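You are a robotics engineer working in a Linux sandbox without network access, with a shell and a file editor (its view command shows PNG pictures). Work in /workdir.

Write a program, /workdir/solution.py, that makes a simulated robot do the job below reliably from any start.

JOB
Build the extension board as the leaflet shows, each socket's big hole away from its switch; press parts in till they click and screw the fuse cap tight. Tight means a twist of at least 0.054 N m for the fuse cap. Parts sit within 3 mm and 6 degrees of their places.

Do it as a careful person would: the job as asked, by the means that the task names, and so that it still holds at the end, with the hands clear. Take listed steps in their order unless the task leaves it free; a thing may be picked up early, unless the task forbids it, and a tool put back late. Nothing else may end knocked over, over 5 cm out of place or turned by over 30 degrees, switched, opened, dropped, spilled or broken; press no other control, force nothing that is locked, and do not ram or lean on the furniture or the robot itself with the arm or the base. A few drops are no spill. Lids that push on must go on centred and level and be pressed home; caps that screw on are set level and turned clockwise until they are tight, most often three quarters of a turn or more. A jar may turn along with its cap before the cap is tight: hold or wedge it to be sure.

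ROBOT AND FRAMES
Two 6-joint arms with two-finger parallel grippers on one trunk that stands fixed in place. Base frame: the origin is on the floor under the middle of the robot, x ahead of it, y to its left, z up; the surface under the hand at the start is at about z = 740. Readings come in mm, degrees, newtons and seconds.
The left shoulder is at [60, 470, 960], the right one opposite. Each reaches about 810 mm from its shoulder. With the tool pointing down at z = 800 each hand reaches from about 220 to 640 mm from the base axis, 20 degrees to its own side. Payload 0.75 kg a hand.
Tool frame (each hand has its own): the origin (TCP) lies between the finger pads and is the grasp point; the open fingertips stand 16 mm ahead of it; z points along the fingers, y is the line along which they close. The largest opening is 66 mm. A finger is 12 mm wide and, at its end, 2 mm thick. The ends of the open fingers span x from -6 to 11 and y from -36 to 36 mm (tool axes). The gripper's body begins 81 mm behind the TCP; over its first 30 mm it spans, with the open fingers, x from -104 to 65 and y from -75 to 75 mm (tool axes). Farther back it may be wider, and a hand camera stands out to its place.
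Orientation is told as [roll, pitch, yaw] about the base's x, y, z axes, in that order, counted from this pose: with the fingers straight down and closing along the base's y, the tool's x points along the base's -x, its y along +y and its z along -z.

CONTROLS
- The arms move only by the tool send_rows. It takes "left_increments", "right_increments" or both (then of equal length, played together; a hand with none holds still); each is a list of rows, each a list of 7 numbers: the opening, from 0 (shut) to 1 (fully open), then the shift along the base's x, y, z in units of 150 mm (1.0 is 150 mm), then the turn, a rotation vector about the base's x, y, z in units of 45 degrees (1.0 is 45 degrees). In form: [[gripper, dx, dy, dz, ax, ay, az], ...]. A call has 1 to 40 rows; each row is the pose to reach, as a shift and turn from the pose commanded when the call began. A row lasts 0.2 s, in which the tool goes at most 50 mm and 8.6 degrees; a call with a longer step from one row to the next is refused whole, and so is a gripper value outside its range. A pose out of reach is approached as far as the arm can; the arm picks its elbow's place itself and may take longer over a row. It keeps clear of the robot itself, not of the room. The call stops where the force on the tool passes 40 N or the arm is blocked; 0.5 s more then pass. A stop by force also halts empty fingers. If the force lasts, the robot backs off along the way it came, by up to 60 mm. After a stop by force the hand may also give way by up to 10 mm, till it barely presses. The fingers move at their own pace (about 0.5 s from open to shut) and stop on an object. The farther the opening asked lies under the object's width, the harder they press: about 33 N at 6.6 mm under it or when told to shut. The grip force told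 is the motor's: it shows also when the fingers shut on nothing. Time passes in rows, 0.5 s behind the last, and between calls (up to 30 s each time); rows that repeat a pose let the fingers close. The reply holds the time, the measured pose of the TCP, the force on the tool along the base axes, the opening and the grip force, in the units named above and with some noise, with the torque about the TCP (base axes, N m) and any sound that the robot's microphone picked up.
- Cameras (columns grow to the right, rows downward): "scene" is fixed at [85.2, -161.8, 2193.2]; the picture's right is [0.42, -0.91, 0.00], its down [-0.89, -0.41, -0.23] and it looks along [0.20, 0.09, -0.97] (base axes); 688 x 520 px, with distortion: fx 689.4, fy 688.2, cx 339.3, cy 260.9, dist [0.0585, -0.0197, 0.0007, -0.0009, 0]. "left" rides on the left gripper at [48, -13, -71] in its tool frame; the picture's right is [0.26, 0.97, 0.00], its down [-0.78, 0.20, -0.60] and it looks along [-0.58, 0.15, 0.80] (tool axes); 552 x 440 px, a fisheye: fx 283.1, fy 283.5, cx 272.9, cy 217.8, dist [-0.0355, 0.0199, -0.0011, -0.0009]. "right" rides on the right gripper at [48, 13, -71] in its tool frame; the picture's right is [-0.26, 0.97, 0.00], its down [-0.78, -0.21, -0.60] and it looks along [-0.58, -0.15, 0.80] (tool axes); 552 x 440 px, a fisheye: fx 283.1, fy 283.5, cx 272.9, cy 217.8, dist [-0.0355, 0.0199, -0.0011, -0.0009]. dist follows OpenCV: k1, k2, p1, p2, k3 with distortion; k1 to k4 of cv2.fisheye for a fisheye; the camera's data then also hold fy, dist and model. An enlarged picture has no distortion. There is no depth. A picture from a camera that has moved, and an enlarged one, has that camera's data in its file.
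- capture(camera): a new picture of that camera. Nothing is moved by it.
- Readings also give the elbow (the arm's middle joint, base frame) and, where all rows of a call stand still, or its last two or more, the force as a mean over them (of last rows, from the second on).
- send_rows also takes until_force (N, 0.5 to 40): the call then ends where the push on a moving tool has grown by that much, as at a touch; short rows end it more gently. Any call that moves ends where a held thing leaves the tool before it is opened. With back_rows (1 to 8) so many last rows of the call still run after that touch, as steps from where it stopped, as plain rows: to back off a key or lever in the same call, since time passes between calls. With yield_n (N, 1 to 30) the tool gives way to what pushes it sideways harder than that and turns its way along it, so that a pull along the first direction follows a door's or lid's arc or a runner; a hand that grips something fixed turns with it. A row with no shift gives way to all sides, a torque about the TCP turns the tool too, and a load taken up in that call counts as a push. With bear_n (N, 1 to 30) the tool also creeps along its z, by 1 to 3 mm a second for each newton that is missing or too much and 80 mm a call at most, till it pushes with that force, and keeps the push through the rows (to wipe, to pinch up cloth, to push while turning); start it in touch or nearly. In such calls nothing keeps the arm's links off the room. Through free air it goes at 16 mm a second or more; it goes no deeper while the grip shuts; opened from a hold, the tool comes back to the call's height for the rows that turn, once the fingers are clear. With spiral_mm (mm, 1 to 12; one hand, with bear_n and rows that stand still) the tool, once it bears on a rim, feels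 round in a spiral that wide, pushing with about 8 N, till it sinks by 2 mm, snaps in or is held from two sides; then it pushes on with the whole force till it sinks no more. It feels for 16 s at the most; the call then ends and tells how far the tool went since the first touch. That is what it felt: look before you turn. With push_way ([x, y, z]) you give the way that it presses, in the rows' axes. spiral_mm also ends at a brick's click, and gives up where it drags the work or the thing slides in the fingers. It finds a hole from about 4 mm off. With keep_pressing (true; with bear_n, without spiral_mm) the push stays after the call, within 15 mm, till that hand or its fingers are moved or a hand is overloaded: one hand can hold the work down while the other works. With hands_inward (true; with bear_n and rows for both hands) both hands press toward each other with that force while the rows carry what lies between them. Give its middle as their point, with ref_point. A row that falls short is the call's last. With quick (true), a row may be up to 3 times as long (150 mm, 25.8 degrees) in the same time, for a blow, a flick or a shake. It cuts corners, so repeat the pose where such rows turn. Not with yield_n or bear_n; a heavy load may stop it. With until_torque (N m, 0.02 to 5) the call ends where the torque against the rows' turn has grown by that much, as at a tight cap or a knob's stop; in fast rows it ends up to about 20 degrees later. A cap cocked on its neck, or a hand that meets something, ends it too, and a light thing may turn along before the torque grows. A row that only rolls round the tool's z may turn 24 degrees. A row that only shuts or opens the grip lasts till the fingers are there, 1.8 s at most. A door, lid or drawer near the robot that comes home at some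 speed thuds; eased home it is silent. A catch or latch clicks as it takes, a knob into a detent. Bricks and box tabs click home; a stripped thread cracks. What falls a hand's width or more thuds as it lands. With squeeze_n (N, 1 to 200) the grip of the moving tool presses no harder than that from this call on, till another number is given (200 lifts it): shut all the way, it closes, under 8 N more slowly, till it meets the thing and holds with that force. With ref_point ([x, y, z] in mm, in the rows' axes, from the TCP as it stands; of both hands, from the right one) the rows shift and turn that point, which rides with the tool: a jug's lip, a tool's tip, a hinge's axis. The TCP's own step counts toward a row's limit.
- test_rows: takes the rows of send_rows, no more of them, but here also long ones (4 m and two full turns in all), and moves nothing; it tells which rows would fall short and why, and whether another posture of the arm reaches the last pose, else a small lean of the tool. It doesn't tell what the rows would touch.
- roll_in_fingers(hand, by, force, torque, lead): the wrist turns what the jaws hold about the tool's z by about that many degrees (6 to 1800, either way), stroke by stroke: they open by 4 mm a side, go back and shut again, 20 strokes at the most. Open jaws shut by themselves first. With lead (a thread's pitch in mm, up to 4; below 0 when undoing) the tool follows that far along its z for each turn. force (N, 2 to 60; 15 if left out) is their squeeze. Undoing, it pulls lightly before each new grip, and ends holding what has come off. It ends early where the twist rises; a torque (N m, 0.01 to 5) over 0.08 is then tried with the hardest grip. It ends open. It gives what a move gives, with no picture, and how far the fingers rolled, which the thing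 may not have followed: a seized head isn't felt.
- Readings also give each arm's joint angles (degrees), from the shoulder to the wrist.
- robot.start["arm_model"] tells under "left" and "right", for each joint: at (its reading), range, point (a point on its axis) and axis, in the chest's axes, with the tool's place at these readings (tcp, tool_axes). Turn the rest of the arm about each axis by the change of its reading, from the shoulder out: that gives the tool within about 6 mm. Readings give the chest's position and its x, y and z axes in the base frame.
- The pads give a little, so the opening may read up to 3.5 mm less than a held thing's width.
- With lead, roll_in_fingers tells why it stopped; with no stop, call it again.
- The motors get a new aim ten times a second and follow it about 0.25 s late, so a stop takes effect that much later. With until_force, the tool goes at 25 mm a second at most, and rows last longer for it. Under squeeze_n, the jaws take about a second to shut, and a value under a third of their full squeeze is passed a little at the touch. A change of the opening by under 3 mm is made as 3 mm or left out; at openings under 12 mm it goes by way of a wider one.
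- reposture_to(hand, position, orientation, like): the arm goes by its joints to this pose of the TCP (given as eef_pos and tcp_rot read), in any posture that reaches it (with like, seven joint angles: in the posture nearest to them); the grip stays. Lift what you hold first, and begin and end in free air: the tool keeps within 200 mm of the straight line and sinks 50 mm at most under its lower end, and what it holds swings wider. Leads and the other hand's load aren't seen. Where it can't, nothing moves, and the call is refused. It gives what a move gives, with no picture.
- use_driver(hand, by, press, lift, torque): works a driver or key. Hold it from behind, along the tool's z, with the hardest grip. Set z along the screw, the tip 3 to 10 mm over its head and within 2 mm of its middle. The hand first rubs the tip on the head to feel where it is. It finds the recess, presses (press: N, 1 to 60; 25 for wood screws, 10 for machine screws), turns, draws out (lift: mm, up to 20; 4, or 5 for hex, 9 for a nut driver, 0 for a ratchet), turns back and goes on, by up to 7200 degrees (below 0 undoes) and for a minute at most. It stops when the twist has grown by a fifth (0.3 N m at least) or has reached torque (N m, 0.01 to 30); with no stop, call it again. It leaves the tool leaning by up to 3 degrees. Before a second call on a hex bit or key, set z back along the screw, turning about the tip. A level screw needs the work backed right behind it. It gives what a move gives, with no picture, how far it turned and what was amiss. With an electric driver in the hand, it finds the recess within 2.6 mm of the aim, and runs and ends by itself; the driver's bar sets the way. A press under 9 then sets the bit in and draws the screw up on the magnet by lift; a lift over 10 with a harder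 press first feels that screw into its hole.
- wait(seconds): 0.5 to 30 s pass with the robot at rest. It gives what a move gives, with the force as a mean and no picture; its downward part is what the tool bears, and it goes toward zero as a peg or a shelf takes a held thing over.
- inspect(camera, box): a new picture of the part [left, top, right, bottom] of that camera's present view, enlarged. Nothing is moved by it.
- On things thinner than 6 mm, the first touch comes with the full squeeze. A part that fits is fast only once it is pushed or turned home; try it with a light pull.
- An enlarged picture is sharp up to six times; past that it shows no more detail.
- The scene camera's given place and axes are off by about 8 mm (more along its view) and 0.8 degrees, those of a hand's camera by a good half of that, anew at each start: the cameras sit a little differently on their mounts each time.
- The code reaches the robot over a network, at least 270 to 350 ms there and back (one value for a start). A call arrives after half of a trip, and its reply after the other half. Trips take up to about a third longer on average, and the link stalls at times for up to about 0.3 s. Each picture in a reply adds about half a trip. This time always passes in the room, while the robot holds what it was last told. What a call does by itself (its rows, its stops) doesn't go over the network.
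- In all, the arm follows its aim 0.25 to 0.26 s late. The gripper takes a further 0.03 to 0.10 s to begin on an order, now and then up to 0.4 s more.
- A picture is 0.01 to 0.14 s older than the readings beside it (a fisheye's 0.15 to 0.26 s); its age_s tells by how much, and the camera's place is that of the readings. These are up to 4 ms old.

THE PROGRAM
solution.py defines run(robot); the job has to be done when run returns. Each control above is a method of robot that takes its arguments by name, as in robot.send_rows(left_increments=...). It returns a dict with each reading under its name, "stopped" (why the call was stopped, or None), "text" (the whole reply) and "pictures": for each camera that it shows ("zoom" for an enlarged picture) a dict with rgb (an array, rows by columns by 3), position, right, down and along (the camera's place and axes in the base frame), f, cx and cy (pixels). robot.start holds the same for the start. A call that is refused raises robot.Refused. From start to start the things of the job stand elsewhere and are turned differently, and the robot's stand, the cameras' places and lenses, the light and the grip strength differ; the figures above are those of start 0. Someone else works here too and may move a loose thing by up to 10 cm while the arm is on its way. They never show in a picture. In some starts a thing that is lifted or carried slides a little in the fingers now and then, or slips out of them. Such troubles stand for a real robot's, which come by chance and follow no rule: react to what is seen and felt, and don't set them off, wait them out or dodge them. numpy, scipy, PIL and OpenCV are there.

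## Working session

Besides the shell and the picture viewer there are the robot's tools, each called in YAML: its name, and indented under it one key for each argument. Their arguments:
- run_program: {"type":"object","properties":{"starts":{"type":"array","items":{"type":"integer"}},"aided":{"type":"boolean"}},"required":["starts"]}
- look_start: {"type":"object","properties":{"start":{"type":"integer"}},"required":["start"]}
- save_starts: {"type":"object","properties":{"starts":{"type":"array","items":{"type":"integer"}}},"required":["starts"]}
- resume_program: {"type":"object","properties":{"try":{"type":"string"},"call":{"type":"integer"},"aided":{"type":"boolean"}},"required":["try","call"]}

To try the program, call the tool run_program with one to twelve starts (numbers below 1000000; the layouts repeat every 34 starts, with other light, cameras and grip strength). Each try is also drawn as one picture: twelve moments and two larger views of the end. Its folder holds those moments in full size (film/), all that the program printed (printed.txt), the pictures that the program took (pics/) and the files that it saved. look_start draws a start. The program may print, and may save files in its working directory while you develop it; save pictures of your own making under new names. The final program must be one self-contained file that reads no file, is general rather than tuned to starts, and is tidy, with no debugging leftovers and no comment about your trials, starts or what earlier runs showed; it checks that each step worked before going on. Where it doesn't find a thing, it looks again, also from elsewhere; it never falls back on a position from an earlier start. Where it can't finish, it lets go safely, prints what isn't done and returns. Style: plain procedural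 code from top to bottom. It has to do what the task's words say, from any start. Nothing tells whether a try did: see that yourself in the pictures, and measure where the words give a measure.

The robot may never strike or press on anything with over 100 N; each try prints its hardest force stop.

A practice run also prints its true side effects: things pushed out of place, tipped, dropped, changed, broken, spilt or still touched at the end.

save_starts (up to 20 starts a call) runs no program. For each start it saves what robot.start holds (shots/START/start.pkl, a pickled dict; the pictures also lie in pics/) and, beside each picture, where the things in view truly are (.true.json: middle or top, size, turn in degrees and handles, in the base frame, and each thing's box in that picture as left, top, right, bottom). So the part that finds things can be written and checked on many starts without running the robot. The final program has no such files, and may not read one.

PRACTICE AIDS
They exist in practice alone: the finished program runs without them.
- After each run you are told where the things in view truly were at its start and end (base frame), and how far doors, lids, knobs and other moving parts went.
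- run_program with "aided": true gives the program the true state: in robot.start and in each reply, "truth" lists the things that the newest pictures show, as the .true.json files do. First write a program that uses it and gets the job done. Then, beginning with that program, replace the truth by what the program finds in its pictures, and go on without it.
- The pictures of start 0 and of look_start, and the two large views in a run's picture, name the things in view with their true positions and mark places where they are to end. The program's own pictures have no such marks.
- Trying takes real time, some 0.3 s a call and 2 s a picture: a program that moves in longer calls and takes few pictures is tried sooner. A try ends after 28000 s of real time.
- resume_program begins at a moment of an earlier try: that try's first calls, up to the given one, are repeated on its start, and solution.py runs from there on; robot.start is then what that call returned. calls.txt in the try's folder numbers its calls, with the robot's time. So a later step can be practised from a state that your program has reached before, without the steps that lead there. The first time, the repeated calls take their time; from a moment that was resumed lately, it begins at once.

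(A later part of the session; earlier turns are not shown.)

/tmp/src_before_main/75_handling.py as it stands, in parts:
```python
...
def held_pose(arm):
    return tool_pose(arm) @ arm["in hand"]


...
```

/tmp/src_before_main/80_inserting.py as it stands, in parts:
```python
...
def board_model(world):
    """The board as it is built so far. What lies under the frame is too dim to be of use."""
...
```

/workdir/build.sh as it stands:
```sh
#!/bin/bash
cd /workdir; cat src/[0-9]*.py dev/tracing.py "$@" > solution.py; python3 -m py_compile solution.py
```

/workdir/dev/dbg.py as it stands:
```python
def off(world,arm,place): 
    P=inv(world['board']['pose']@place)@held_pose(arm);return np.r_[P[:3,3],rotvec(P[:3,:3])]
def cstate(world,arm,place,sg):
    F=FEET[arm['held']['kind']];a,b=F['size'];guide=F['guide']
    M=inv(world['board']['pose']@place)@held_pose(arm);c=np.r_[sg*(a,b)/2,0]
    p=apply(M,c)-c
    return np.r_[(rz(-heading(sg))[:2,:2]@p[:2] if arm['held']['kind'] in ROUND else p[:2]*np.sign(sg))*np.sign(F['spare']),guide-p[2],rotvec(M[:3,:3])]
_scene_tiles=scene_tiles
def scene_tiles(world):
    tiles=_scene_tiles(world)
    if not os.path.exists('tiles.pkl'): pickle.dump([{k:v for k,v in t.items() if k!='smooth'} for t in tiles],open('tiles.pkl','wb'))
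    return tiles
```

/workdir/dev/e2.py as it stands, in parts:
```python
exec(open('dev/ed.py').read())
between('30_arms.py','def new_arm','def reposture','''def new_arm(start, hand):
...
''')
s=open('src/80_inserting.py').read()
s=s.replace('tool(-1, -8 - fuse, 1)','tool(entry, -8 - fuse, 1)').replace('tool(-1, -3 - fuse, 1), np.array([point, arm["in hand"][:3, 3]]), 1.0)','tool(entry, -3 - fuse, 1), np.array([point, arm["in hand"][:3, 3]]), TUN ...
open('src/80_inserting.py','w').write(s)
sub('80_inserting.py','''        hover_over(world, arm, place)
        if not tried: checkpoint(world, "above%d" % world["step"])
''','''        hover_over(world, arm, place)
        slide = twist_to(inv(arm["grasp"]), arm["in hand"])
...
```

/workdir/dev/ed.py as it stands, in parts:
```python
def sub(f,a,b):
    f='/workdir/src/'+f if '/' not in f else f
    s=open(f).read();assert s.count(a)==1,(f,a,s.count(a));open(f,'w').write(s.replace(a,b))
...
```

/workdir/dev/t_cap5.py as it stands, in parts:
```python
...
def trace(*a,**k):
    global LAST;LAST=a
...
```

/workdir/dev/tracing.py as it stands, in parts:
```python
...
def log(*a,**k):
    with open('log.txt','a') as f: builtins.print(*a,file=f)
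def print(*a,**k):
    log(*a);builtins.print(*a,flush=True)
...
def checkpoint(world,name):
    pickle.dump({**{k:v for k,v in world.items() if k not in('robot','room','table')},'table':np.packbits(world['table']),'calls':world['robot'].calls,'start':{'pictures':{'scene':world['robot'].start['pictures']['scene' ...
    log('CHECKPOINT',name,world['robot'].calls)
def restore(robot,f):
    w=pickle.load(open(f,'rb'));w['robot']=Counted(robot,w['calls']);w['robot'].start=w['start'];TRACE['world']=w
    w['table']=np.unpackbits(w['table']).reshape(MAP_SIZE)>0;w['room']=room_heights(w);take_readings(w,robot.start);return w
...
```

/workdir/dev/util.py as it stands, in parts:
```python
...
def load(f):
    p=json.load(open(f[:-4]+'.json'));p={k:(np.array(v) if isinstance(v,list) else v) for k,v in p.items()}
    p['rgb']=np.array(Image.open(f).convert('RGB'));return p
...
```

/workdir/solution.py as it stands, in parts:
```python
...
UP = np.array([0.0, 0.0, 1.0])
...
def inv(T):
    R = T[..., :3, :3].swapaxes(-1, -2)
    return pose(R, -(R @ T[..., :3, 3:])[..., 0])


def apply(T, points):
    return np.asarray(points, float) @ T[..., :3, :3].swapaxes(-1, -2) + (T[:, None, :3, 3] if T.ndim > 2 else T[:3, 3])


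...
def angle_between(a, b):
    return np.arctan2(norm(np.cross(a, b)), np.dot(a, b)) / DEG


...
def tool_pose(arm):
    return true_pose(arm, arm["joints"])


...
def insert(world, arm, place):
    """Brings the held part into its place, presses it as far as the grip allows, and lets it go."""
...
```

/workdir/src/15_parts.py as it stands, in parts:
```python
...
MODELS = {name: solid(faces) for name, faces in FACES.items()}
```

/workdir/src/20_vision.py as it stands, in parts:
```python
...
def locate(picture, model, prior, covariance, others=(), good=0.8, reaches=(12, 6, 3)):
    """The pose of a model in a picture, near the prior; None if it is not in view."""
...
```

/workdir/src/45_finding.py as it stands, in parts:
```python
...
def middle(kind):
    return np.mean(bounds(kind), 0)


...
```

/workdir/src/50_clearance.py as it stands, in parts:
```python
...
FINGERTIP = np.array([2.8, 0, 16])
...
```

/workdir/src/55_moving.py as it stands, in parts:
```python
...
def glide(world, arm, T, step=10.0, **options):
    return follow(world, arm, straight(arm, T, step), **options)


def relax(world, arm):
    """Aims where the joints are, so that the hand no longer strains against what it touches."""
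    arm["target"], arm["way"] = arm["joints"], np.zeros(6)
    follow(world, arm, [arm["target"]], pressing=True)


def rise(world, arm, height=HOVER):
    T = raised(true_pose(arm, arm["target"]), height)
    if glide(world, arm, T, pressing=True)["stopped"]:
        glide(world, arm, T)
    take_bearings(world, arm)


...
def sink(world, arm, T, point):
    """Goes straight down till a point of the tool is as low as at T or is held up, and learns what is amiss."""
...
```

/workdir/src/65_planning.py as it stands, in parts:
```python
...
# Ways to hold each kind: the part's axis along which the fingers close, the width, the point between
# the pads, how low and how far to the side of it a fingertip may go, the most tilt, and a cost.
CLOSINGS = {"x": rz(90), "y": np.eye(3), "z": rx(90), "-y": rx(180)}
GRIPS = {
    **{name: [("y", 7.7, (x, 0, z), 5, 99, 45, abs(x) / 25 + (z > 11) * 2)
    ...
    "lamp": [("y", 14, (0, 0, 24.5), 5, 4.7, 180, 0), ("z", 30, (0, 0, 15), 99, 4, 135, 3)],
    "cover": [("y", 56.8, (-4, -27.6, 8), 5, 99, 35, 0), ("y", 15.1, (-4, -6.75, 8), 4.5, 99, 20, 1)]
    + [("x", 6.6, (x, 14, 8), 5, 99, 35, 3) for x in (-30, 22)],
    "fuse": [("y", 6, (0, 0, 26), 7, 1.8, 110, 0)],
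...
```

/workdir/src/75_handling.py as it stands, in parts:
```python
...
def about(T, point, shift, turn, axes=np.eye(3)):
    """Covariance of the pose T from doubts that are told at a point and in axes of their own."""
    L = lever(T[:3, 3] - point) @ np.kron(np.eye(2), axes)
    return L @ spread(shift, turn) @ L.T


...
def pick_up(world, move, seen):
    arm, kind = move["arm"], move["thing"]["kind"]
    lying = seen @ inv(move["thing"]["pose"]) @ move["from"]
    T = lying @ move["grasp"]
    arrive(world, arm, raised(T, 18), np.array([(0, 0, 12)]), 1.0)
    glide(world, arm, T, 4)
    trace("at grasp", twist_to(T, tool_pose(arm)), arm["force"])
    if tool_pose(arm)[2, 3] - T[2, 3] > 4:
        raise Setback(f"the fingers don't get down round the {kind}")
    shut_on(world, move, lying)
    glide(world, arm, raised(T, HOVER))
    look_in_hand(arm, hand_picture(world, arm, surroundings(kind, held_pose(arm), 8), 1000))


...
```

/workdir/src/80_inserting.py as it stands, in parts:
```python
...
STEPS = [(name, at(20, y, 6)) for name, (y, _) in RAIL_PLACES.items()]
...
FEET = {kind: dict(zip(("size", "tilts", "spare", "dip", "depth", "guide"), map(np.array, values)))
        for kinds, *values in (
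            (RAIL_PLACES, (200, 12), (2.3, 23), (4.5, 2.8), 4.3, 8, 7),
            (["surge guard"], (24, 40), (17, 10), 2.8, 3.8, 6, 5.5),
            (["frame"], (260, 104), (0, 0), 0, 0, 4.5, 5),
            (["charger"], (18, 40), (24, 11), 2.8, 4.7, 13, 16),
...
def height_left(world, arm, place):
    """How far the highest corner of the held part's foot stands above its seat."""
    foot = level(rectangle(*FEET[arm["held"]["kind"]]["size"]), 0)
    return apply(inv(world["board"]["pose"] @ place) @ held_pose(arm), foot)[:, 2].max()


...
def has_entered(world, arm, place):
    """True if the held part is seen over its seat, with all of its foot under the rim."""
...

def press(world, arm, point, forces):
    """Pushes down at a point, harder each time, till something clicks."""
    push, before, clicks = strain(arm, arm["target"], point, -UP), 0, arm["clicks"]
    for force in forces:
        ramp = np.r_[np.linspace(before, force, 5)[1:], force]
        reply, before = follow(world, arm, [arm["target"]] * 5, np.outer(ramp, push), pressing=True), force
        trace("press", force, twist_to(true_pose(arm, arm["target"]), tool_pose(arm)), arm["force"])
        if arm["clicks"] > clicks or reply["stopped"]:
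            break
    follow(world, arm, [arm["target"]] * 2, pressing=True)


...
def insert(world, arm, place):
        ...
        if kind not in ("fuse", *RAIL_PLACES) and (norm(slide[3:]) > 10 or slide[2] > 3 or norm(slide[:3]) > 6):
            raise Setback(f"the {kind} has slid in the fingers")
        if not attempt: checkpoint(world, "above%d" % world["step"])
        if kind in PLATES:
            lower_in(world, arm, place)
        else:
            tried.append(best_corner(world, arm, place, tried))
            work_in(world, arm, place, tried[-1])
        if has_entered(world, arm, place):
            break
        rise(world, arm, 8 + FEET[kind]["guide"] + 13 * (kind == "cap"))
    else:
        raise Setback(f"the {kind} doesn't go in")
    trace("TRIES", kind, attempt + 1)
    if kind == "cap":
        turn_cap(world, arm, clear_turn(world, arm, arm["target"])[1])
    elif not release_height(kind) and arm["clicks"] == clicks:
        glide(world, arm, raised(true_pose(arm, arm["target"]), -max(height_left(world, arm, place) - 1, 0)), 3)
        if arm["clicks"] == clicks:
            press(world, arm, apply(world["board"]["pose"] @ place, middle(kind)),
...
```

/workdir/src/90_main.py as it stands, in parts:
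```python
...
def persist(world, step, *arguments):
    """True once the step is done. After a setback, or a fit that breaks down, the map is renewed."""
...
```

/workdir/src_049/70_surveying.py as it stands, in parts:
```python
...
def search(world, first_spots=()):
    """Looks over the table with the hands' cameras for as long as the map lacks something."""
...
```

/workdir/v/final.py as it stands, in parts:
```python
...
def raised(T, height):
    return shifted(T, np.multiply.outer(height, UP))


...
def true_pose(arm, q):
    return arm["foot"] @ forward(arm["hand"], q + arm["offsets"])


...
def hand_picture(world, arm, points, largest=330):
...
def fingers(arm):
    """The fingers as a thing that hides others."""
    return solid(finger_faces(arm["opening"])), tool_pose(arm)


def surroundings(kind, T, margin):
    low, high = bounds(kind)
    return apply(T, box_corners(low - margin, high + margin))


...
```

```bash
cd /workdir; ./build.sh dev/dbg.py; cp solution.py dev/soldbg.py; cat src/50_clearance.py | sed -n 1,50p; cat > dev/cov_tip.py <<'E'
import sys,glob,re,pickle
sys.path.insert(0,'/workdir/dev')
from soldbg import *
import builtins
for d in sorted(glob.glob('runs/06[45]_start*')+glob.glob('runs/071_start*')):
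    t=open(d+'/log.txt').read()
    if '===== 16' not in t: continue
    t=t.split('===== 16 ')[1].split('=====')[0].split('\n')
    last=None
    for i,l in enumerate(t):
        m=re.search(r'board .*#(\d+)',l)
        if m: last=int(m.group(1))
        if ' plan cover' in l: plan=l
        if ' in? ' in l:
            P=pickle.load(open('%s/p%03d.pkl'%(d,last),'rb'))
            arm=next(a for a in P['arms'].values() if a['held'])
            B=P['fits'][0];T=inv(B)@tool_pose(arm);C=T@arm['in hand']
            o=arm['opening']
            tips=np.array([(x,s*(o/2+y),16) for x in (-2.2,7.8) for y in (0,1.7) for s in (1,-1)])
            p=apply(T,tips);pc=apply(inv(arm['in hand']),tips);pg=apply(arm['grasp'],tips)
            inner=p[:,1]>-20
            builtins.print(d[5:],'w %.1f'%o,'tilt %2.0f'%angle_between(-T[:3,2],UP),'tip z board %.1f'%p[inner,2].min(),'tip in cover %.1f (grasp %.1f)'%(pc[inner,2].min(),pg[inner,2].min()),'cover z %.1f'%(C[2,3]-40),l.split('in?')[1])
E
python3 dev/cov_tip.py
```

```text
# ---------------------------------------------------------------- keeping clear of things
# The room is a map of heights with cells of 1 mm. What clears it stays clear when raised.

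MAP_LOW, MAP_SIZE = np.array([100, -720]), np.array([820, 1600])
MARGINS, TIGHT_MARGINS = (2, 5, 10), (1, 2, 6)
OVERHEAD = {"f": 1e6, "centre": np.zeros(2),
            "pose": pose(np.array([[0, 1, 0], [1, 0, 0], [0, 0, -1.0]]), (*MAP_LOW, TABLE + 1e6))}


def frame_points(x0, x1, y0, y1, z, spacing):
    """Points along the sides of a level rectangle."""
    corners = level(rectangle(x1 - x0, y1 - y0, (x0 + x1) / 2, (y0 + y1) / 2), z)
    return np.vstack([np.linspace(a, b, int(norm(b - a) / spacing) + 1, endpoint=False)
                      for a, b in zip(corners, np.roll(corners, 1, 0))])


def finger_points(heights, spacing):
    """Points on both fingers when they are shut."""
    half = np.vstack([frame_points(*(np.interp(-z, -FINGER[:, 0], FINGER[:, k]) for k in (1, 2, 3, 4)), z, spacing)
                      for z in heights]) + (0, 0.01, 0)
    return np.vstack([half, half * (1, -1, 1)])


FINGERTIP = np.array([2.8, 0, 16])
TIP_POINTS = finger_points((16, 12, 8, 3, -3, -9, -14), 7)
ROOT_POINTS = finger_points((-24, -35, -50, -65), 20)
BODY_POINTS = np.vstack([frame_points(*section, 18) for section in (
    (-35, 30, -75, 75, -81), (-35, 30, -75, 75, -115), (30, 66, -34, 34, -70), (30, 66, -34, 34, -97),
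    (-104, -70, -23, 23, -88), (-117, -70, -23, 23, -108), (-110, -60, -23, 23, -135),
    (-40, 40, -40, 40, -160), (-40, 40, -45, 45, -210))])


def opened(points, opening):
    return points + np.sign(points[:, 1:2]) * (0, opening / 2, 0)


def room_heights(world):
    """The table, the robot's stand, the wall and the leaflet."""
    x, y = np.ogrid[:MAP_SIZE[0], :MAP_SIZE[1]]
    x, y = x + MAP_LOW[0], y + MAP_LOW[1]
    heights = np.full(MAP_SIZE, TABLE, np.float32)
    stand = np.mean([apply(arm["foot"], SHOULDERS[hand]) for hand, arm in world["arms"].items()], 0)
    heights[(x < stand[0] + 118) & (np.abs(y - stand[1]) < 620)] = 834
    heights[np.hypot(x - stand[0], np.abs(y - stand[1]) - 470) < 115] = 940
    foot = world["leaflet"]
    behind, along = ((x - foot[0, 3]) * foot[0, k] + (y - foot[1, 3]) * foot[1, k] for k in (0, 1))
    sheet = (behind > -6) & (np.abs(along) < LEAFLET_WIDTH / 2 + 15)
    heights[sheet] = TABLE + np.minimum((behind[sheet] + 10) / np.tan(27 * DEG), 280)
    heights[:, y[0] > world["wall"]] = 2000
    return heights
064_start35 w 55.8 tilt 35 tip z board 52.6 tip in cover 4.0 (grasp 3.8) cover z 8.6  8.6 [-0.13  0.12  8.57 -0.03  0.02  0.31] 
064_start36 w 56.0 tilt  0 tip z board 51.7 tip in cover 2.0 (grasp 2.4) cover z 9.7  10.1 [ 0.13 -0.04  9.66 -0.03  0.2  -0.12] 
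064_start37 w 55.9 tilt  1 tip z board 51.8 tip in cover 4.3 (grasp 4.4) cover z 7.4  8.1 [-0.29 -0.24  7.43  0.64  0.08  0.1 ] 
064_start38 w 56.0 tilt  1 tip z board 50.9 tip in cover 2.0 (grasp 2.2) cover z 8.9  9.3 [-0.11 -0.26  8.92 -0.1   0.14 -0.04] 
064_start39 w 56.0 tilt  5 tip z board 51.6 tip in cover 3.2 (grasp 2.9) cover z 8.4  8.7 [-0.17 -0.25  8.38 -0.16 -0.1   0.13] 
064_start42 w 55.9 tilt  0 tip z board 51.5 tip in cover 2.9 (grasp 3.3) cover z 8.5  8.7 [ 0.21  0.48  8.53  0.04 -0.07  0.06] 
064_start97 w 55.9 tilt  0 tip z board 52.1 tip in cover 2.3 (grasp 2.0) cover z 9.7  10.8 [0.32 0.5  9.68 0.12 0.49 0.04] 
064_start97 w 55.9 tilt  1 tip z board 52.1 tip in cover 2.1 (grasp 2.0) cover z 9.9  11.1 [ 0.33  0.17  9.89  0.02  0.59 -0.04] 
064_start97 w 55.9 tilt  2 tip z board 51.4 tip in cover 2.2 (grasp 2.0) cover z 9.2  9.8 [ 0.34 -0.08  9.23  0.37 -0.11  0.19] 
064_start98 w 56.0 tilt 20 tip z board 51.5 tip in cover 2.6 (grasp 2.4) cover z 9.0  10.8 [-0.19 -0.07  8.96 -0.1   0.83  0.29] 
064_start98 w 56.0 tilt 19 tip z board 51.3 tip in cover 2.5 (grasp 2.4) cover z 8.8  10.1 [-0.27 -0.2   8.81 -0.13  0.57  0.01] 
065_start43 w 55.9 tilt 10 tip z board 51.5 tip in cover 8.0 (grasp 2.6) cover z 3.6  4.3 [-0.09  0.32  3.59  0.1  -0.31  0.02] 
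065_start44 w 56.0 tilt  5 tip z board 52.0 tip in cover 2.5 (grasp 2.4) cover z 9.5  10.1 [-0.04  0.4   9.49  0.3  -0.18  0.13] 
065_start45 w 56.0 tilt  0 tip z board 51.9 tip in cover 2.4 (grasp 2.0) cover z 9.4  9.9 [-0.14 -0.11  9.44  0.07 -0.19 -0.05] 
065_start46 w 55.9 tilt  0 tip z board 53.7 tip in cover 2.8 (grasp 3.3) cover z 10.8  11.6 [-0.42  0.72 10.84  0.21  0.3   0.03] 
065_start46 w 55.9 tilt  0 tip z board 51.7 tip in cover 2.9 (grasp 3.3) cover z 8.8  9.0 [0.4  0.33 8.8  0.15 0.05 0.18] 
065_start47 w 55.9 tilt 20 tip z board 51.6 tip in cover 1.8 (grasp 2.3) cover z 9.8  10.6 [-0.25  0.34  9.76 -0.29  0.3  -0.01] 
065_start47 w 55.9 tilt 20 tip z board 51.2 tip in cover 2.0 (grasp 2.3) cover z 9.2  12.2 [-0.23 -0.22  9.19 -0.75  1.15  0.07] 
065_start47 w 55.9 tilt 19 tip z board 51.6 tip in cover 2.0 (grasp 2.3) cover z 9.7  9.9 [-0.28  0.25  9.67 -0.11  0.05 -0.04] 
065_start49 w 56.0 tilt  4 tip z board 53.6 tip in cover 4.0 (grasp 4.5) cover z 9.6  10.3 [ 0.03  0.79  9.61  0.21  0.25 -0.07] 
065_start51 w 56.1 tilt 30 tip z board 51.9 tip in cover 2.4 (grasp 2.7) cover z 9.5  10.1 [-0.26 -0.31  9.52  0.22  0.21  0.04] 
065_start52 w 56.0 tilt  0 tip z board 51.2 tip in cover 3.3 (grasp 3.6) cover z 7.9  8.3 [-0.11 -0.44  7.86  0.02  0.2   0.07] 
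065_start53 w 56.0 tilt  5 tip z board 54.0 tip in cover 2.1 (grasp 2.1) cover z 11.9  13.3 [-0.93  0.94 11.95  0.61  0.42  0.09] 
065_start53 w 56.0 tilt  5 tip z board 51.0 tip in cover 1.9 (grasp 2.1) cover z 9.1  9.3 [ 0.29 -0.33  9.07  0.    0.09  0.03] 
065_start54 w 56.1 tilt 15 tip z board 52.3 tip in cover 2.5 (grasp 2.3) cover z 9.8  11.7 [-0.37  0.61  9.8  -0.19  0.82 -0.05] 
065_start54 w 56.1 tilt 14 tip z board 51.9 tip in cover 2.4 (grasp 2.3) cover z 9.5  10.7 [-0.1   0.47  9.47  0.42  0.41 -0.01] 
065_start54 w 56.1 tilt 14 tip z board 55.5 tip in cover 2.4 (grasp 2.3) cover z 13.1  14.4 [-1.51  1.64 13.05  0.96  0.27  0.24] 
065_start54 w 56.1 tilt 14 tip z board 52.1 tip in cover 2.4 (grasp 2.3) cover z 9.7  10.9 [ 0.35 -0.19  9.69 -0.85  0.23  0.14] 
065_start54 w 56.1 tilt 14 tip z board 54.0 tip in cover 2.3 (grasp 2.3) cover z 11.8  12.4 [-0.71  0.76 11.76  0.1   0.25  0.09] 
065_start54 w 55.8 tilt 15 tip z board 51.5 tip in cover 2.0 (grasp 2.1) cover z 9.5  10.2 [ 0.13 -0.11  9.5   0.15  0.27 -0.19] 
065_start55 w 55.9 tilt  1 tip z board 51.2 tip in cover 0.7 (grasp 0.8) cover z 10.6  11.5 [-0.27  0.29 10.55  0.66  0.22  0.3 ] 
065_start55 w 55.9 tilt  0 tip z board 51.5 tip in cover 0.8 (grasp 0.8) cover z 10.6  10.8 [-0.48  0.22 10.6  -0.04  0.1   0.29] 
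065_start55 w 55.9 tilt  0 tip z board 51.4 tip in cover 0.7 (grasp 0.8) cover z 10.7  11.0 [-0.58  0.13 10.75 -0.25  0.03  0.06] 
065_start55 w 55.9 tilt  0 tip z board 51.4 tip in cover 0.7 (grasp 0.8) cover z 10.7  10.9 [-0.21  0.1  10.7   0.04 -0.1   0.28] 
065_start55 w 55.9 tilt  0 tip z board 51.1 tip in cover 0.7 (grasp 0.8) cover z 10.4  10.7 [-0.33 -0.11 10.38  0.25  0.07  0.15] 
065_start55 w 55.9 tilt  1 tip z board 51.4 tip in cover 0.9 (grasp 0.9) cover z 10.5  11.0 [-0.26 -0.17 10.48  0.28 -0.12  0.14] 
065_start55 w 56.1 tilt  0 tip z board 51.5 tip in cover 0.7 (grasp 0.9) cover z 10.8  10.9 [ 0.43  0.61 10.78  0.1  -0.01  0.02] 
065_start55 w 55.9 tilt  1 tip z board 51.1 tip in cover 0.8 (grasp 0.9) cover z 10.4  10.6 [-0.39 -0.02 10.35  0.31  0.    0.07] 
065_start55 w 55.9 tilt  0 tip z board 51.2 tip in cover 0.8 (grasp 0.9) cover z 10.4  10.9 [-0.4   0.11 10.4   0.33 -0.11  0.09] 
065_start55 w 55.9 tilt  0 tip z board 51.5 tip in cover 0.8 (grasp 0.9) cover z 10.8  11.0 [-0.4   0.61 10.76  0.   -0.12  0.08] 
065_start55 w 56.1 tilt  0 tip z board 51.7 tip in cover 1.8 (grasp 2.3) cover z 9.9  11.1 [ 0.28  0.54  9.9   0.4  -0.39  0.11] 
065_start55 w 56.1 tilt  0 tip z board 51.3 tip in cover 1.8 (grasp 2.3) cover z 9.5  10.1 [-0.24 -0.16  9.52 -0.11  0.21 -0.06] 
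071_start56 w 55.9 tilt  1 tip z board 50.8 tip in cover 2.3 (grasp 1.8) cover z 8.5  9.5 [ 0.46 -0.21  8.53  0.86 -0.12  0.19] 
071_start58 w 56.1 tilt  5 tip z board 50.3 tip in cover 1.5 (grasp 1.5) cover z 8.7  8.9 [ 0.08 -0.51  8.75 -0.12  0.02  0.12] 
071_start59 w 56.2 tilt  1 tip z board 51.5 tip in cover 1.7 (grasp 1.4) cover z 9.8  10.1 [-0.16 -0.02  9.84  0.21 -0.03  0.1 ] 
071_start60 w 56.0 tilt  0 tip z board 51.3 tip in cover 3.0 (grasp 2.9) cover z 8.3  8.4 [ 0.39 -0.4   8.31 -0.08 -0.01  0.16] 
071_start62 w 56.0 tilt 30 tip z board 51.9 tip in cover 2.6 (grasp 2.9) cover z 9.4  9.5 [-0.06  0.24  9.38 -0.05  0.06  0.08] 
071_start65 w 56.1 tilt  0 tip z board 51.7 tip in cover 3.3 (grasp 3.3) cover z 8.4  8.9 [-0.22  0.29  8.41 -0.09  0.19  0.03] 
071_start66 w 56.0 tilt 10 tip z board 51.7 tip in cover 2.0 (grasp 2.4) cover z 9.7  10.0 [-0.11  0.35  9.7  -0.1   0.12 -0.11] 
071_start68 w 56.0 tilt 20 tip z board 51.1 tip in cover 1.7 (grasp 1.3) cover z 9.5  10.6 [-0.11 -0.26  9.46  0.21  0.45  0.03] 
071_start69 w 55.8 tilt 35 tip z board 49.2 tip in cover 1.2 (grasp 1.7) cover z 8.1  9.0 [-0.11 -0.35  8.11  0.29 -0.31  0.02] 
071_start70 w 55.9 tilt  0 tip z board 51.8 tip in cover 3.2 (grasp 3.3) cover z 8.6  9.1 [-0.14 -0.02  8.61  0.01  0.22 -0.1 ] 
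071_start71 w 56.0 tilt  0 tip z board 51.0 tip in cover 2.8 (grasp 2.4) cover z 8.2  8.6 [-0.21 -0.1   8.17  0.32 -0.06  0.18] 
071_start72 w 56.0 tilt  0 tip z board 54.1 tip in cover 3.2 (grasp 3.1) cover z 10.9  11.5 [ 0.47 -0.08 10.87  0.29  0.18 -0.06] 
071_start72 w 56.0 tilt  0 tip z board 51.2 tip in cover 3.2 (grasp 3.1) cover z 8.0  8.5 [-0.12 -0.26  8.03 -0.18  0.15  0.14] 
```

```bash
cd /workdir; cat dev/ed.py; python3 - <<'E'
exec(open('dev/ed.py').read())
sub('src/65_planning.py','''    "cover": [("y", 56.8, (-4, -27.6, 8), 5, 99, 35, 0), ("y", 15.1, (-4, -6.75, 8), 4.5, 99, 20, 1)]
    + [("x", 6.6, (x, 14, 8), 5, 99, 35, 3) for x in (-30, 22)],''','''    "cover": [("y", 56.8, (-4, -27.6, 8), 3.3, 99, 35, 0), ("y", 15.1, (-4, -6.75, 8), 3.3, 99, 20, 1)]
    + [("x", 6.6, (x, 14, 8), 3.3, 99, 35, 3) for x in (-30, 22)],''')
sub('src/65_planning.py','''# the pads, how low and how far to the side of it a fingertip may go, the most tilt, and a cost.
''','''# the pads, how low and how far to the side of it a fingertip may go, the most tilt, and a cost.
# The cover is held by its upper half, since the sockets come up into its windows under the fingertips.
''')
sub('src/75_handling.py','''    glide(world, arm, T, 4)
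    trace("at grasp"''','''    glide(world, arm, raised(T, 3 * (kind == "cover")), 4)
    if kind == "cover":
        sink(world, arm, T, FINGERTIP)
    trace("at grasp"''')
sub('src/80_inserting.py','''def press(world, arm, point, forces):''','''def lift_out(world, arm):
    """Lifts the held part off its place. False if the board comes along; both are then set down again."""
    kind, low, board = arm["held"]["kind"], true_pose(arm, arm["target"]), world["board"]["pose"]
    carried = inv(tool_pose(arm)) @ board
    rise(world, arm, 8 + FEET[kind]["guide"] + 13 * (kind == "cap"))
    picture = hand_picture(world, arm, surroundings(kind, held_pose(arm), 45))
    others = [fingers(arm), (MODELS[kind], held_pose(arm))]
    fits = [locate(picture, board_model(world), T, about(T, held_pose(arm)[:3, 3], 2, 1.5), others)
            for T in (board, tool_pose(arm) @ carried)]
    stayed, came = (fit["score"] if fit else 0 for fit in fits)
    trace("lifted", round(stayed, 2), round(came, 2), picture=picture, fits=fits)
    if came < max(stayed + 0.1, 0.4):
        return True
    glide(world, arm, low, 4)
    relax(world, arm)
    return False


def press(world, arm, point, forces):''')
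sub('src/80_inserting.py','''        if has_entered(world, arm, place):
            break
        rise(world, arm, 8 + FEET[kind]["guide"] + 13 * (kind == "cap"))
''','''        if has_entered(world, arm, place) or not lift_out(world, arm):
            break
''')
E
grep -n "CHECKPOINT" runs/065_start55/log.txt | tail -12; grep -n "CHECKPOINT done15\|CHECKPOINT above7" runs/071_start*/log.txt runs/065_start5[45]/log.txt; ls dev
```

```text
def sub(f,a,b):
    f='/workdir/src/'+f if '/' not in f else f
    s=open(f).read();assert s.count(a)==1,(f,a,s.count(a));open(f,'w').write(s.replace(a,b))
def between(f,a,b,new):
    f='/workdir/src/'+f if '/' not in f else f
    s=open(f).read();i=s.index(a);j=s.index(b,i+1) if b else len(s);open(f,'w').write(s[:i]+new+s[j:])
474:CHECKPOINT above14 675
490:CHECKPOINT done14 692
506:CHECKPOINT above15 716
524:CHECKPOINT done15 735
541:CHECKPOINT above16 773
601:CHECKPOINT above16 918
661:CHECKPOINT above16 1060
687:CHECKPOINT done16 1115
696:CHECKPOINT above17 1126
716:CHECKPOINT done17 1150
732:CHECKPOINT above18 1177
763:CHECKPOINT done18 1252
runs/071_start56/log.txt:260:CHECKPOINT above7 404
runs/071_start56/log.txt:576:CHECKPOINT done15 795
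runs/071_start58/log.txt:253:CHECKPOINT above7 414
runs/071_start58/log.txt:277:CHECKPOINT above7 457
runs/071_start58/log.txt:550:CHECKPOINT done15 812
runs/071_start59/log.txt:234:CHECKPOINT above7 340
runs/071_start59/log.txt:520:CHECKPOINT done15 709
runs/071_start60/log.txt:249:CHECKPOINT above7 408
runs/071_start60/log.txt:536:CHECKPOINT done15 797
runs/071_start62/log.txt:349:CHECKPOINT above7 548
runs/071_start62/log.txt:670:CHECKPOINT done15 983
runs/071_start65/log.txt:255:CHECKPOINT above7 403
runs/071_start65/log.txt:575:CHECKPOINT done15 852
runs/071_start66/log.txt:255:CHECKPOINT above7 415
runs/071_start66/log.txt:551:CHECKPOINT done15 806
runs/071_start68/log.txt:257:CHECKPOINT above7 396
runs/071_start68/log.txt:550:CHECKPOINT done15 784
runs/071_start69/log.txt:225:CHECKPOINT above7 334
runs/071_start69/log.txt:521:CHECKPOINT done15 726
runs/071_start70/log.txt:270:CHECKPOINT above7 431
runs/071_start70/log.txt:548:CHECKPOINT done15 795
runs/071_start71/log.txt:280:CHECKPOINT above7 453
runs/071_start71/log.txt:563:CHECKPOINT done15 825
runs/071_start72/log.txt:257:CHECKPOINT above7 425
runs/071_start72/log.txt:560:CHECKPOINT done15 835
runs/065_start54/log.txt:270:CHECKPOINT above7 462
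runs/065_start54/log.txt:609:CHECKPOINT done15 916
runs/065_start55/log.txt:253:CHECKPOINT above7 391
runs/065_start55/log.txt:524:CHECKPOINT done15 735
a1.pkl
a1.py
a2.py
a3.py
a4.py
a5.py
a6.py
a7.py
a8.py
a9.py
an1.py
an2.py
an3.py
an4.py
b1.py
b2.py
b3.py
bundle.py
bundle2.py
calls.py
cov_tip.py
dbg.py
dbg_moves.py
dropper.py
e1.py
e10.py
e11.py
e12.py
e13.py
e14.py
e15.py
e16.py
e17.py
e18.py
e19.py
e2.py
e20.py
e21.py
e22.py
e23.py
e24.py
e25.py
e26.py
e27.py
e28.py
e29.py
e3.py
e30.py
e31.py
e32.py
e4.py
e5.py
e50.py
e51.py
e52.py
e53.py
e6.py
e7.py
e8.py
e9.py
ed.py
f1.py
f2.py
f3.py
g1.py
g2.py
g3.py
handeye.pkl
ins.py
kin0.py
lg.py
m.py
par.sh
poke.py
r1.py
r_drop.py
r_first.py
r_fric.py
r_peck.py
r_rail.py
r_res.py
r_under.py
s1.py
s2.py
s3.py
s4.py
s5.py
soldbg.py
strip.py
sum.sh
t1.py
t10.py
t11.py
t12.py
t13.py
t14.py
t15.py
t16.py
t17.py
t2.py
t3.py
t4.py
t5.py
t50.py
t51.py
t52.py
t53.py
t54.py
t55.py
t56.py
t6.py
t60.py
t61.py
t62.py
t63.py
t64.py
t65.py
t66.py
t67.py
t7.py
t70.py
t71.py
t8.py
t9.py
t_alias.py
t_cap.py
t_cap2.py
t_cap3.py
t_cap4.py
t_cap5.py
t_col.py
t_disc.py
t_hand.py
t_look.py
t_roll.py
t_round.py
t_seat.py
t_share.py
t_up2.py
t_up3.py
t_upside.py
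t_x.py
tilt.py
tracing.py
undef.py
util.py
v1.py
vutil.py
which.py
world0.pkl
world1.pkl
world11.pkl
world14.pkl
world17.pkl
world24.pkl
world25.pkl
world31.pkl
world32.pkl
world4.pkl
world8.pkl
world9.pkl
x1.py
```

```bash
cd /workdir; cat > dev/r_ck.py <<'E'
def run(robot):
    d,ck,step=RESUME
    world=restore(robot,'/workdir/runs/%s/ck_%s.pkl'%(d,ck))
    PREP(world)
    for number,(kind,place) in list(enumerate(STEPS))[step:LAST+1]:
        world['step']=number;trace('=====',number,kind)
        if not persist(world,fit_part,kind,place): print('not done',kind);break
        checkpoint(world,'done%d'%number)
    persist(world,withdraw)
E
cat > dev/which.py <<'E'
RESUME=('065_start55','done15',16);LAST=16
def PREP(world):
    global has_entered
    real=has_entered;n=[0]
    def has_entered(*a):
        n[0]+=1
        return real(*a) and n[0]>3
E
./build.sh dev/dbg.py dev/which.py dev/r_ck.py
```

```text
(no output)
```

resume_program:
  try: "065_start55"
  call: 735
  aided: false

```text
start 55: the program ran to its end; ended at 1809 s after 144 calls; force stops 0; side effects: none; picture: runs/075_start55/film.png
truly, at the start (base frame, mm): board shell middle [444.0, 163.0, 757.0], turned -88.0 degrees; earth rail middle [375.0, 490.0, 748.0], turned -90.0 degrees; neutral rail middle [330.0, 457.0, 748.0], turned 92.0 degrees; live rail middle [257.0, 516.0, 748.0], turned 83.0 degrees; cartridge fuse middle [563.0, 191.0, 760.0], turned -108.0 degrees; surge guard middle [299.0, -54.0, 748.0], turned 110.0 degrees; grid frame middle [521.0, 486.0, 746.0], turned 58.0 degrees; socket module middle [261.0, 323.0, 754.0], turned -65.0 degrees; switch module middle [558.0, 58.0, 751.0], turned 137.0 degrees; socket module middle [299.0, 242.0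, 754.0], turned -120.0 degrees; switch module middle [380.0, -64.0, 751.0], turned -149.0 degrees; socket module middle [263.0, 157.0, 754.0], turned -61.0 degrees; switch module middle [441.0, -25.0, 751.0], turned 128.0 degrees; socket module middle [252.0, 23.0, 754.0], turned -65.0 degrees; switch module middle [240.0, -67.0, 751.0], turned -130.0 degrees; charging module middle [297.0, -121.0, 751.0], turned -10.0 degrees
truly, at the end (base frame, mm): board shell middle [447.0, 161.0, 757.0], turned -90.0 degrees; earth rail middle [474.0, 141.0, 754.0], turned 90.0 degrees; neutral rail middle [447.0, 141.0, 754.0], turned 90.0 degrees; live rail middle [420.0, 141.0, 754.0], turned 90.0 degrees; cartridge fuse middle [563.0, 191.0, 760.0], turned -108.0 degrees; surge guard middle [446.0, 269.0, 754.0], turned -89.0 degrees; grid frame middle [447.0, 161.0, 775.0], turned -90.0 degrees; socket module middle [472.0, 61.0, 778.0], turned -89.0 degrees; switch module middle [418.0, 61.0, 778.0], turned 90.0 degrees; socket module middle [472.0, 113.0, 778.0], turned -90.0 degrees; switch module middle [418.0, 113.0, 778.0], turned 90.0 degrees; socket module middle [471.0, 165.0, 778.0], turned -90.0 degrees; switch module middle [417.0, 165.0, 778.0], turned -90.0 degrees; socket module middle [471.0, 217.0, 778.0], turned -89.0 degrees; switch module middle [417.0, 217.0, 778.0], turned 90.0 degrees; charging module middle [470.0, 267.0, 778.0], turned 90.0 degrees
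```

```bash
cd /workdir; cut -c1-170 runs/075_start55/log.txt
```

```text
[735] ===== 16 cover 
[735] plan cover right False 3.5 56.8 66 [ 585.88 -181.66  740.  ] [355.36  -5.13 740.  ] tilts [0, 0] 
[741] look cover 0.89 [-2.78  1.7   0.59 -0.15 -0.09 -0.33] #1
[745] at grasp [-0.22  1.05 -0.02  0.09 -0.17  0.11] [1.  0.4 1.1] 
[746] shut 56.1 56.8 [-0.44  0.93 -0.44  0.14 -0.07  0.3 ] [-3.4 -1.7  4.3] 
[748] in hand cover [0.8  0.92 0.88] [-0.12  0.1  -0.66  0.03 -0.24  0.22] #2
[753] in hand cover [0.9  0.92 0.84] [-0.01  0.23 -0.61 -0.01 -0.2   0.1 ] #3
[755] put down [-1.49  2.29  0.89  0.23  0.11  0.03] [ 0.6 -0.7  9. ] 
[758] plan cover left True 0.0 56.8 66 [355.36  -5.13 740.  ] [461.38 166.71 791.01] tilts [0, 0] 
[764] look cover 0.82 [-1.63  2.25 -0.01 -0.03  0.16  0.08] #4
[768] at grasp [-0.45  0.95  0.    0.11  0.03 -0.06] [-0.2  0.7  1.8] 
[769] shut 56.1 56.8 [-0.45  0.95 -0.2   0.11  0.02 -0.16] [-2.2  2.2  4.9] 
[771] in hand cover [0.87 0.91 0.87] [ 0.27  0.21 -0.42 -0.05  0.06 -0.22] #5
[771] aside [40 80 70] 2.70318154608351 
[776] in hand cover [0.91 0.87 0.82] [ 0.27  0.21 -0.42 -0.05  0.06 -0.22] #6
[776] board 0.97 [ 0.05  0.21 -0.58 -0.06 -0.16  0.11] #7
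CHECKPOINT above16 777
[782] in hand cover [0.68 0.86 0.78] [ 0.52 -0.17 -0.23 -0.07  0.02 -0.15] #8
[782] board 0.79 [-0.32 -0.06  0.42  0.22 -0.13 -0.15] #9
[784] above [ 0.16  0.45 15.94 -0.06 -0.21  0.  ] 
[786] lowered [ 0.03  0.53  8.78  0.05 -0.29  0.05] 
[790] in hand cover [0.95 0.89 0.84] [ 0.52 -0.17 -0.23 -0.07  0.02 -0.15] #10
[790] board 0.81 [ 0.07 -0.05 -0.3  -0.06 -0.1  -0.01] #11
[790] in? 9.0 [-0.08  0.11  8.48 -0.05 -0.22  0.06] 
[795] lifted 0.79 0.26 #12
[795] aside [40 80 70] 2.70318154608351 
[800] in hand cover [0.85 0.84 0.81] [ 0.52 -0.17 -0.23 -0.07  0.02 -0.15] #13
[800] board 0.91 [-0.33 -0.13  2.19 -0.14  0.01  0.03] #14
[806] in hand cover [0.89 0.86 0.78] [ 0.52 -0.17 -0.23 -0.07  0.02 -0.15] #15
[806] board 0.77 [-0.42  0.88 -2.18  0.06  0.18 -0.09] #16
[808] above [-0.53 -0.07 15.94 -0.07  0.24 -0.04] 
[810] lowered [-0.23  0.61  8.08  0.05  0.16  0.11] 
[814] in hand cover [0.8  0.9  0.82] [ 0.28 -0.14 -0.35 -0.22  0.04 -0.03] #17
[814] board 0.81 [ 0.27 -0.17  0.27  0.12 -0.03  0.1 ] #18
[814] in? 7.9 [-0.34  0.11  7.66  0.16  0.06 -0.1 ] 
[819] lifted 0.77 0.26 #19
[819] aside [40 80 70] 2.7171519843392176 
[824] in hand cover [0.86 0.91 0.83] [ 0.22 -0.01 -0.6  -0.2  -0.04  0.01] #20
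[824] board 0.95 [-0.11  0.21  0.53  0.14 -0.06  0.09] #21
[830] in hand cover [0.73 0.87 0.84] [ 0.45 -0.22 -0.21 -0.18  0.23  0.07] #22
[830] board 0.77 [-0.26  0.09 -0.72 -0.07  0.05 -0.19] #23
[832] above [-0.09 -0.15 14.98 -0.22  0.07 -0.05] 
[834] lowered [-0.05  0.12  9.03 -0.11 -0.02 -0.11] 
[838] in hand cover [0.82 0.87 0.83] [ 0.36 -0.23 -0.26 -0.14  0.11 -0.09] #24
[838] board 0.82 [ 0.15 -0.19  0.02 -0.07  0.03  0.02] #25
[838] in? 8.9 [-0.24 -0.27  8.71 -0.12 -0.06  0.04] 
[843] lifted 0.79 0.23 #26
[843] aside [40 80 70] 2.7171519843392176 
[848] in hand cover [0.88 0.86 0.82] [ 0.36 -0.23 -0.26 -0.14  0.11 -0.09] #27
[848] board 0.93 [-0.83  0.86  0.47  0.02  0.03  0.27] #28
[854] in hand cover [0.94 0.89 0.81] [ 0.36 -0.23 -0.26 -0.14  0.11 -0.09] #29
[854] board 0.73 [-0.26  0.47 -1.07 -0.05 -0.09 -0.21] #30
[857] above [ 0.17  0.35 16.41  0.01  0.15 -0.05] 
[859] lowered [ 0.35  0.59  8.42  0.03  0.07 -0.  ] 
[863] in hand cover [0.86 0.89 0.82] [ 0.34  0.02 -0.23 -0.28  0.12 -0.07] #31
[863] board 0.8 [ 0.37 -0.41  0.36 -0.01 -0.1  -0.03] #32
[863] in? 7.9 [-0.18  0.21  7.65  0.08  0.1   0.  ] 
[863] TRIES cover 4 
[868] board 0.93 [ 0.34 -0.4  -0.05  0.03 -0.1   0.11] #33
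[868] seat cover [0.93 0.91] [array([-0.18,  0.11,  1.3 , -0.05,  0.01, -0.15]), array([-0.19, -0.2 ,  1.37, -0.39, -0.03, -0.2 ])] #34
[870] board 0.88 [-0.67 -0.14  0.62 -0.01  0.12 -0.08] #35
[874] press 12 [ 0.82  0.86  0.8  -0.2  -0.26  0.17] [ 0.2  0.7 18.6] 
[875] press 20 [ 0.8   1.46  0.18 -0.1  -0.26  0.18] [-3.   0.9 26.1] 
[876] ROBOT send_rows heard: snap
[876] press 27 [ 0.71  1.16 -0.32 -0.1  -0.26  0.18] [ 1.4 -2.8 34.4] 
CHECKPOINT done16 878
```

```bash
cd /workdir; cat > dev/which.py <<'E'
RESUME=('071_start56','above7',7);LAST=8
def PREP(world):
    global has_entered
    real=has_entered;n=[0]
    def has_entered(world,arm,place):
        n[0]+=1
        r=real(world,arm,place)
        if n[0]==1: return False
        if n[0]==2:
            glide(world, arm, raised(true_pose(arm, arm["target"]), -max(height_left(world, arm, place) - 1, 0)), 3)
            press(world, arm, apply(world["board"]["pose"] @ place, middle('socket')),(12,20,27))
            return False
        return r
E
./build.sh dev/dbg.py dev/which.py dev/r_ck.py
```

```text
(no output)
```

resume_program:
  try: "071_start56"
  call: 404
  aided: false

```text
start 56: the program ran to its end; ended at 1136 s after 76 calls; force stops 0; side effects: none; picture: runs/076_start56/film.png
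truly, at the start (base frame, mm): board shell middle [439.0, 207.0, 757.0], turned -90.0 degrees; earth rail middle [438.0, 529.0, 748.0], turned 104.0 degrees; neutral rail middle [369.0, 470.0, 748.0], turned -84.0 degrees; live rail middle [304.0, 587.0, 748.0], turned 85.0 degrees; surge guard middle [607.0, -88.0, 748.0], turned -169.0 degrees; grid frame middle [624.0, 533.0, 746.0], turned 102.0 degrees; socket module middle [268.0, 406.0, 754.0], turned 177.0 degrees; switch module middle [319.0, -131.0, 751.0], turned 140.0 degrees; socket module middle [311.0, 246.0, 754.0], turned 12.0 degrees; switch module middle [611.0, -6.0, 751.0], turned -73.0 degrees; socket module middle [304.0, 152.0, 754.0], turned 96.0 degrees; switch module middle [322.0, -218.0, 751.0], turned 139.0 degrees; socket module middle [315.0, -9.0, 754.0], turned 47.0 degrees; switch module middle [258.0, -122.0, 751.0], turned 12.0 degrees; charging module middle [245.0, -41.0, 751.0], turned -27.0 degrees; pilot lamp middle [385.0, 25.0, 747.0], turned -3.0 degrees
truly, at the end (base frame, mm): board shell middle [438.0, 208.0, 757.0], turned -93.0 degrees; earth rail middle [464.0, 186.0, 754.0], turned -93.0 degrees; neutral rail middle [437.0, 188.0, 754.0], turned -93.0 degrees; live rail middle [410.0, 189.0, 754.0], turned -93.0 degrees; grid frame middle [438.0, 208.0, 775.0], turned -93.0 degrees; socket module middle [268.0, 406.0, 754.0], turned 177.0 degrees; switch module middle [319.0, -131.0, 751.0], turned 140.0 degrees; socket module middle [459.0, 159.0, 778.0], turned -93.0 degrees; switch module middle [611.0, -6.0, 751.0], turned -73.0 degrees; socket module middle [462.0, 211.0, 778.0], turned -93.0 degrees; switch module middle [322.0, -218.0, 751.0], turned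 139.0 degrees; socket module middle [465.0, 263.0, 778.0], turned -93.0 degrees; switch module middle [258.0, -122.0, 751.0], turned 12.0 degrees; charging module middle [468.0, 312.0, 778.0], turned -93.0 degrees; pilot lamp middle [385.0, 25.0, 747.0], turned -3.0 degrees; fuse holder middle [556.0, 312.0, 749.0], turned -176.0 degrees
```

```bash
cd /workdir; cut -c1-150 runs/076_start56/log.txt | grep -v "stage\|dipped\|corners\|above\|in hand"
```

```text
[404] ===== 7 socket 
[406] board 0.82 [ 0.14  0.12 -0.01 -0.04 -0.15 -0.12] #2
[408] board 0.88 [-0.03 -0.17  0.05 -0.04  0.02  0.05] #4
[418] board 0.82 [-0.21 -0.34  0.17 -0.04 -0.09  0.06] #6
[418] in? 3.1 [ 0.27 -0.13  2.97 -0.37 -0.07  0.14] 
[423] lifted 0.79 0.3 #7
[425] board 0.85 [-0.19  0.14 -0.16  0.06  0.13 -0.03] #9
[428] board 0.9 [ 0.09  0.04  0.06 -0.04  0.01  0.04] #11
[439] board 0.83 [-1.75  1.57 -0.08 -0.11 -0.06  0.3 ] #13
[439] in? 2.8 [ 0.2   0.11  2.44 -0.42  0.54 -0.16] 
[441] press 12 [ 0.18 -0.12  0.83 -0.2  -0.1   0.1 ] [ 0.2  1.  17.2] 
[442] ROBOT send_rows heard: snap
[442] press 20 [ 0.2   0.29 -0.25 -0.1   0.    0.09] [ 0.1 -0.3 26.7] 
[448] lifted 0.34 0.86 #14
[450] TRIES socket 2 
CHECKPOINT done7 452
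[452] ===== 8 socket 
[452] plan socket left True 0.0 45 55 [301.83 236.72 739.9 ] [449.41 147.22 764.22] tilts [5, 5] 
[454] look socket 1.0 [-0.68  0.88  0.33 -0.   -0.19 -0.11] #15
[457] at grasp [-1.36  0.75 -0.16 -0.02 -0.15  0.11] [0.2 0.3 2.7] 
[458] shut 43.7 45 [-1.68  0.55 -0.46 -0.15 -0.07 -0.08] [ 2.2 -0.5  5.6] 
[462] board 0.91 [-1.32  0.65 -0.11  0.16  0.12 -0.1 ] #18
[464] board 0.9 [ 0.16  0.02 -0.02  0.08  0.05  0.1 ] #20
[474] board 0.91 [-2.07 -1.75 -0.18 -0.07 -0.01 -0.64] #22
[474] in? 4.0 [-0.12 -0.    3.71 -0.61 -0.2   0.32] 
[474] TRIES socket 1 
[476] ROBOT send_rows heard: snap
[476] press 12 [-0.4   0.11 -0.53 -0.11 -0.1   0.08] [-1.6  1.7 16. ] 
CHECKPOINT done8 479
```

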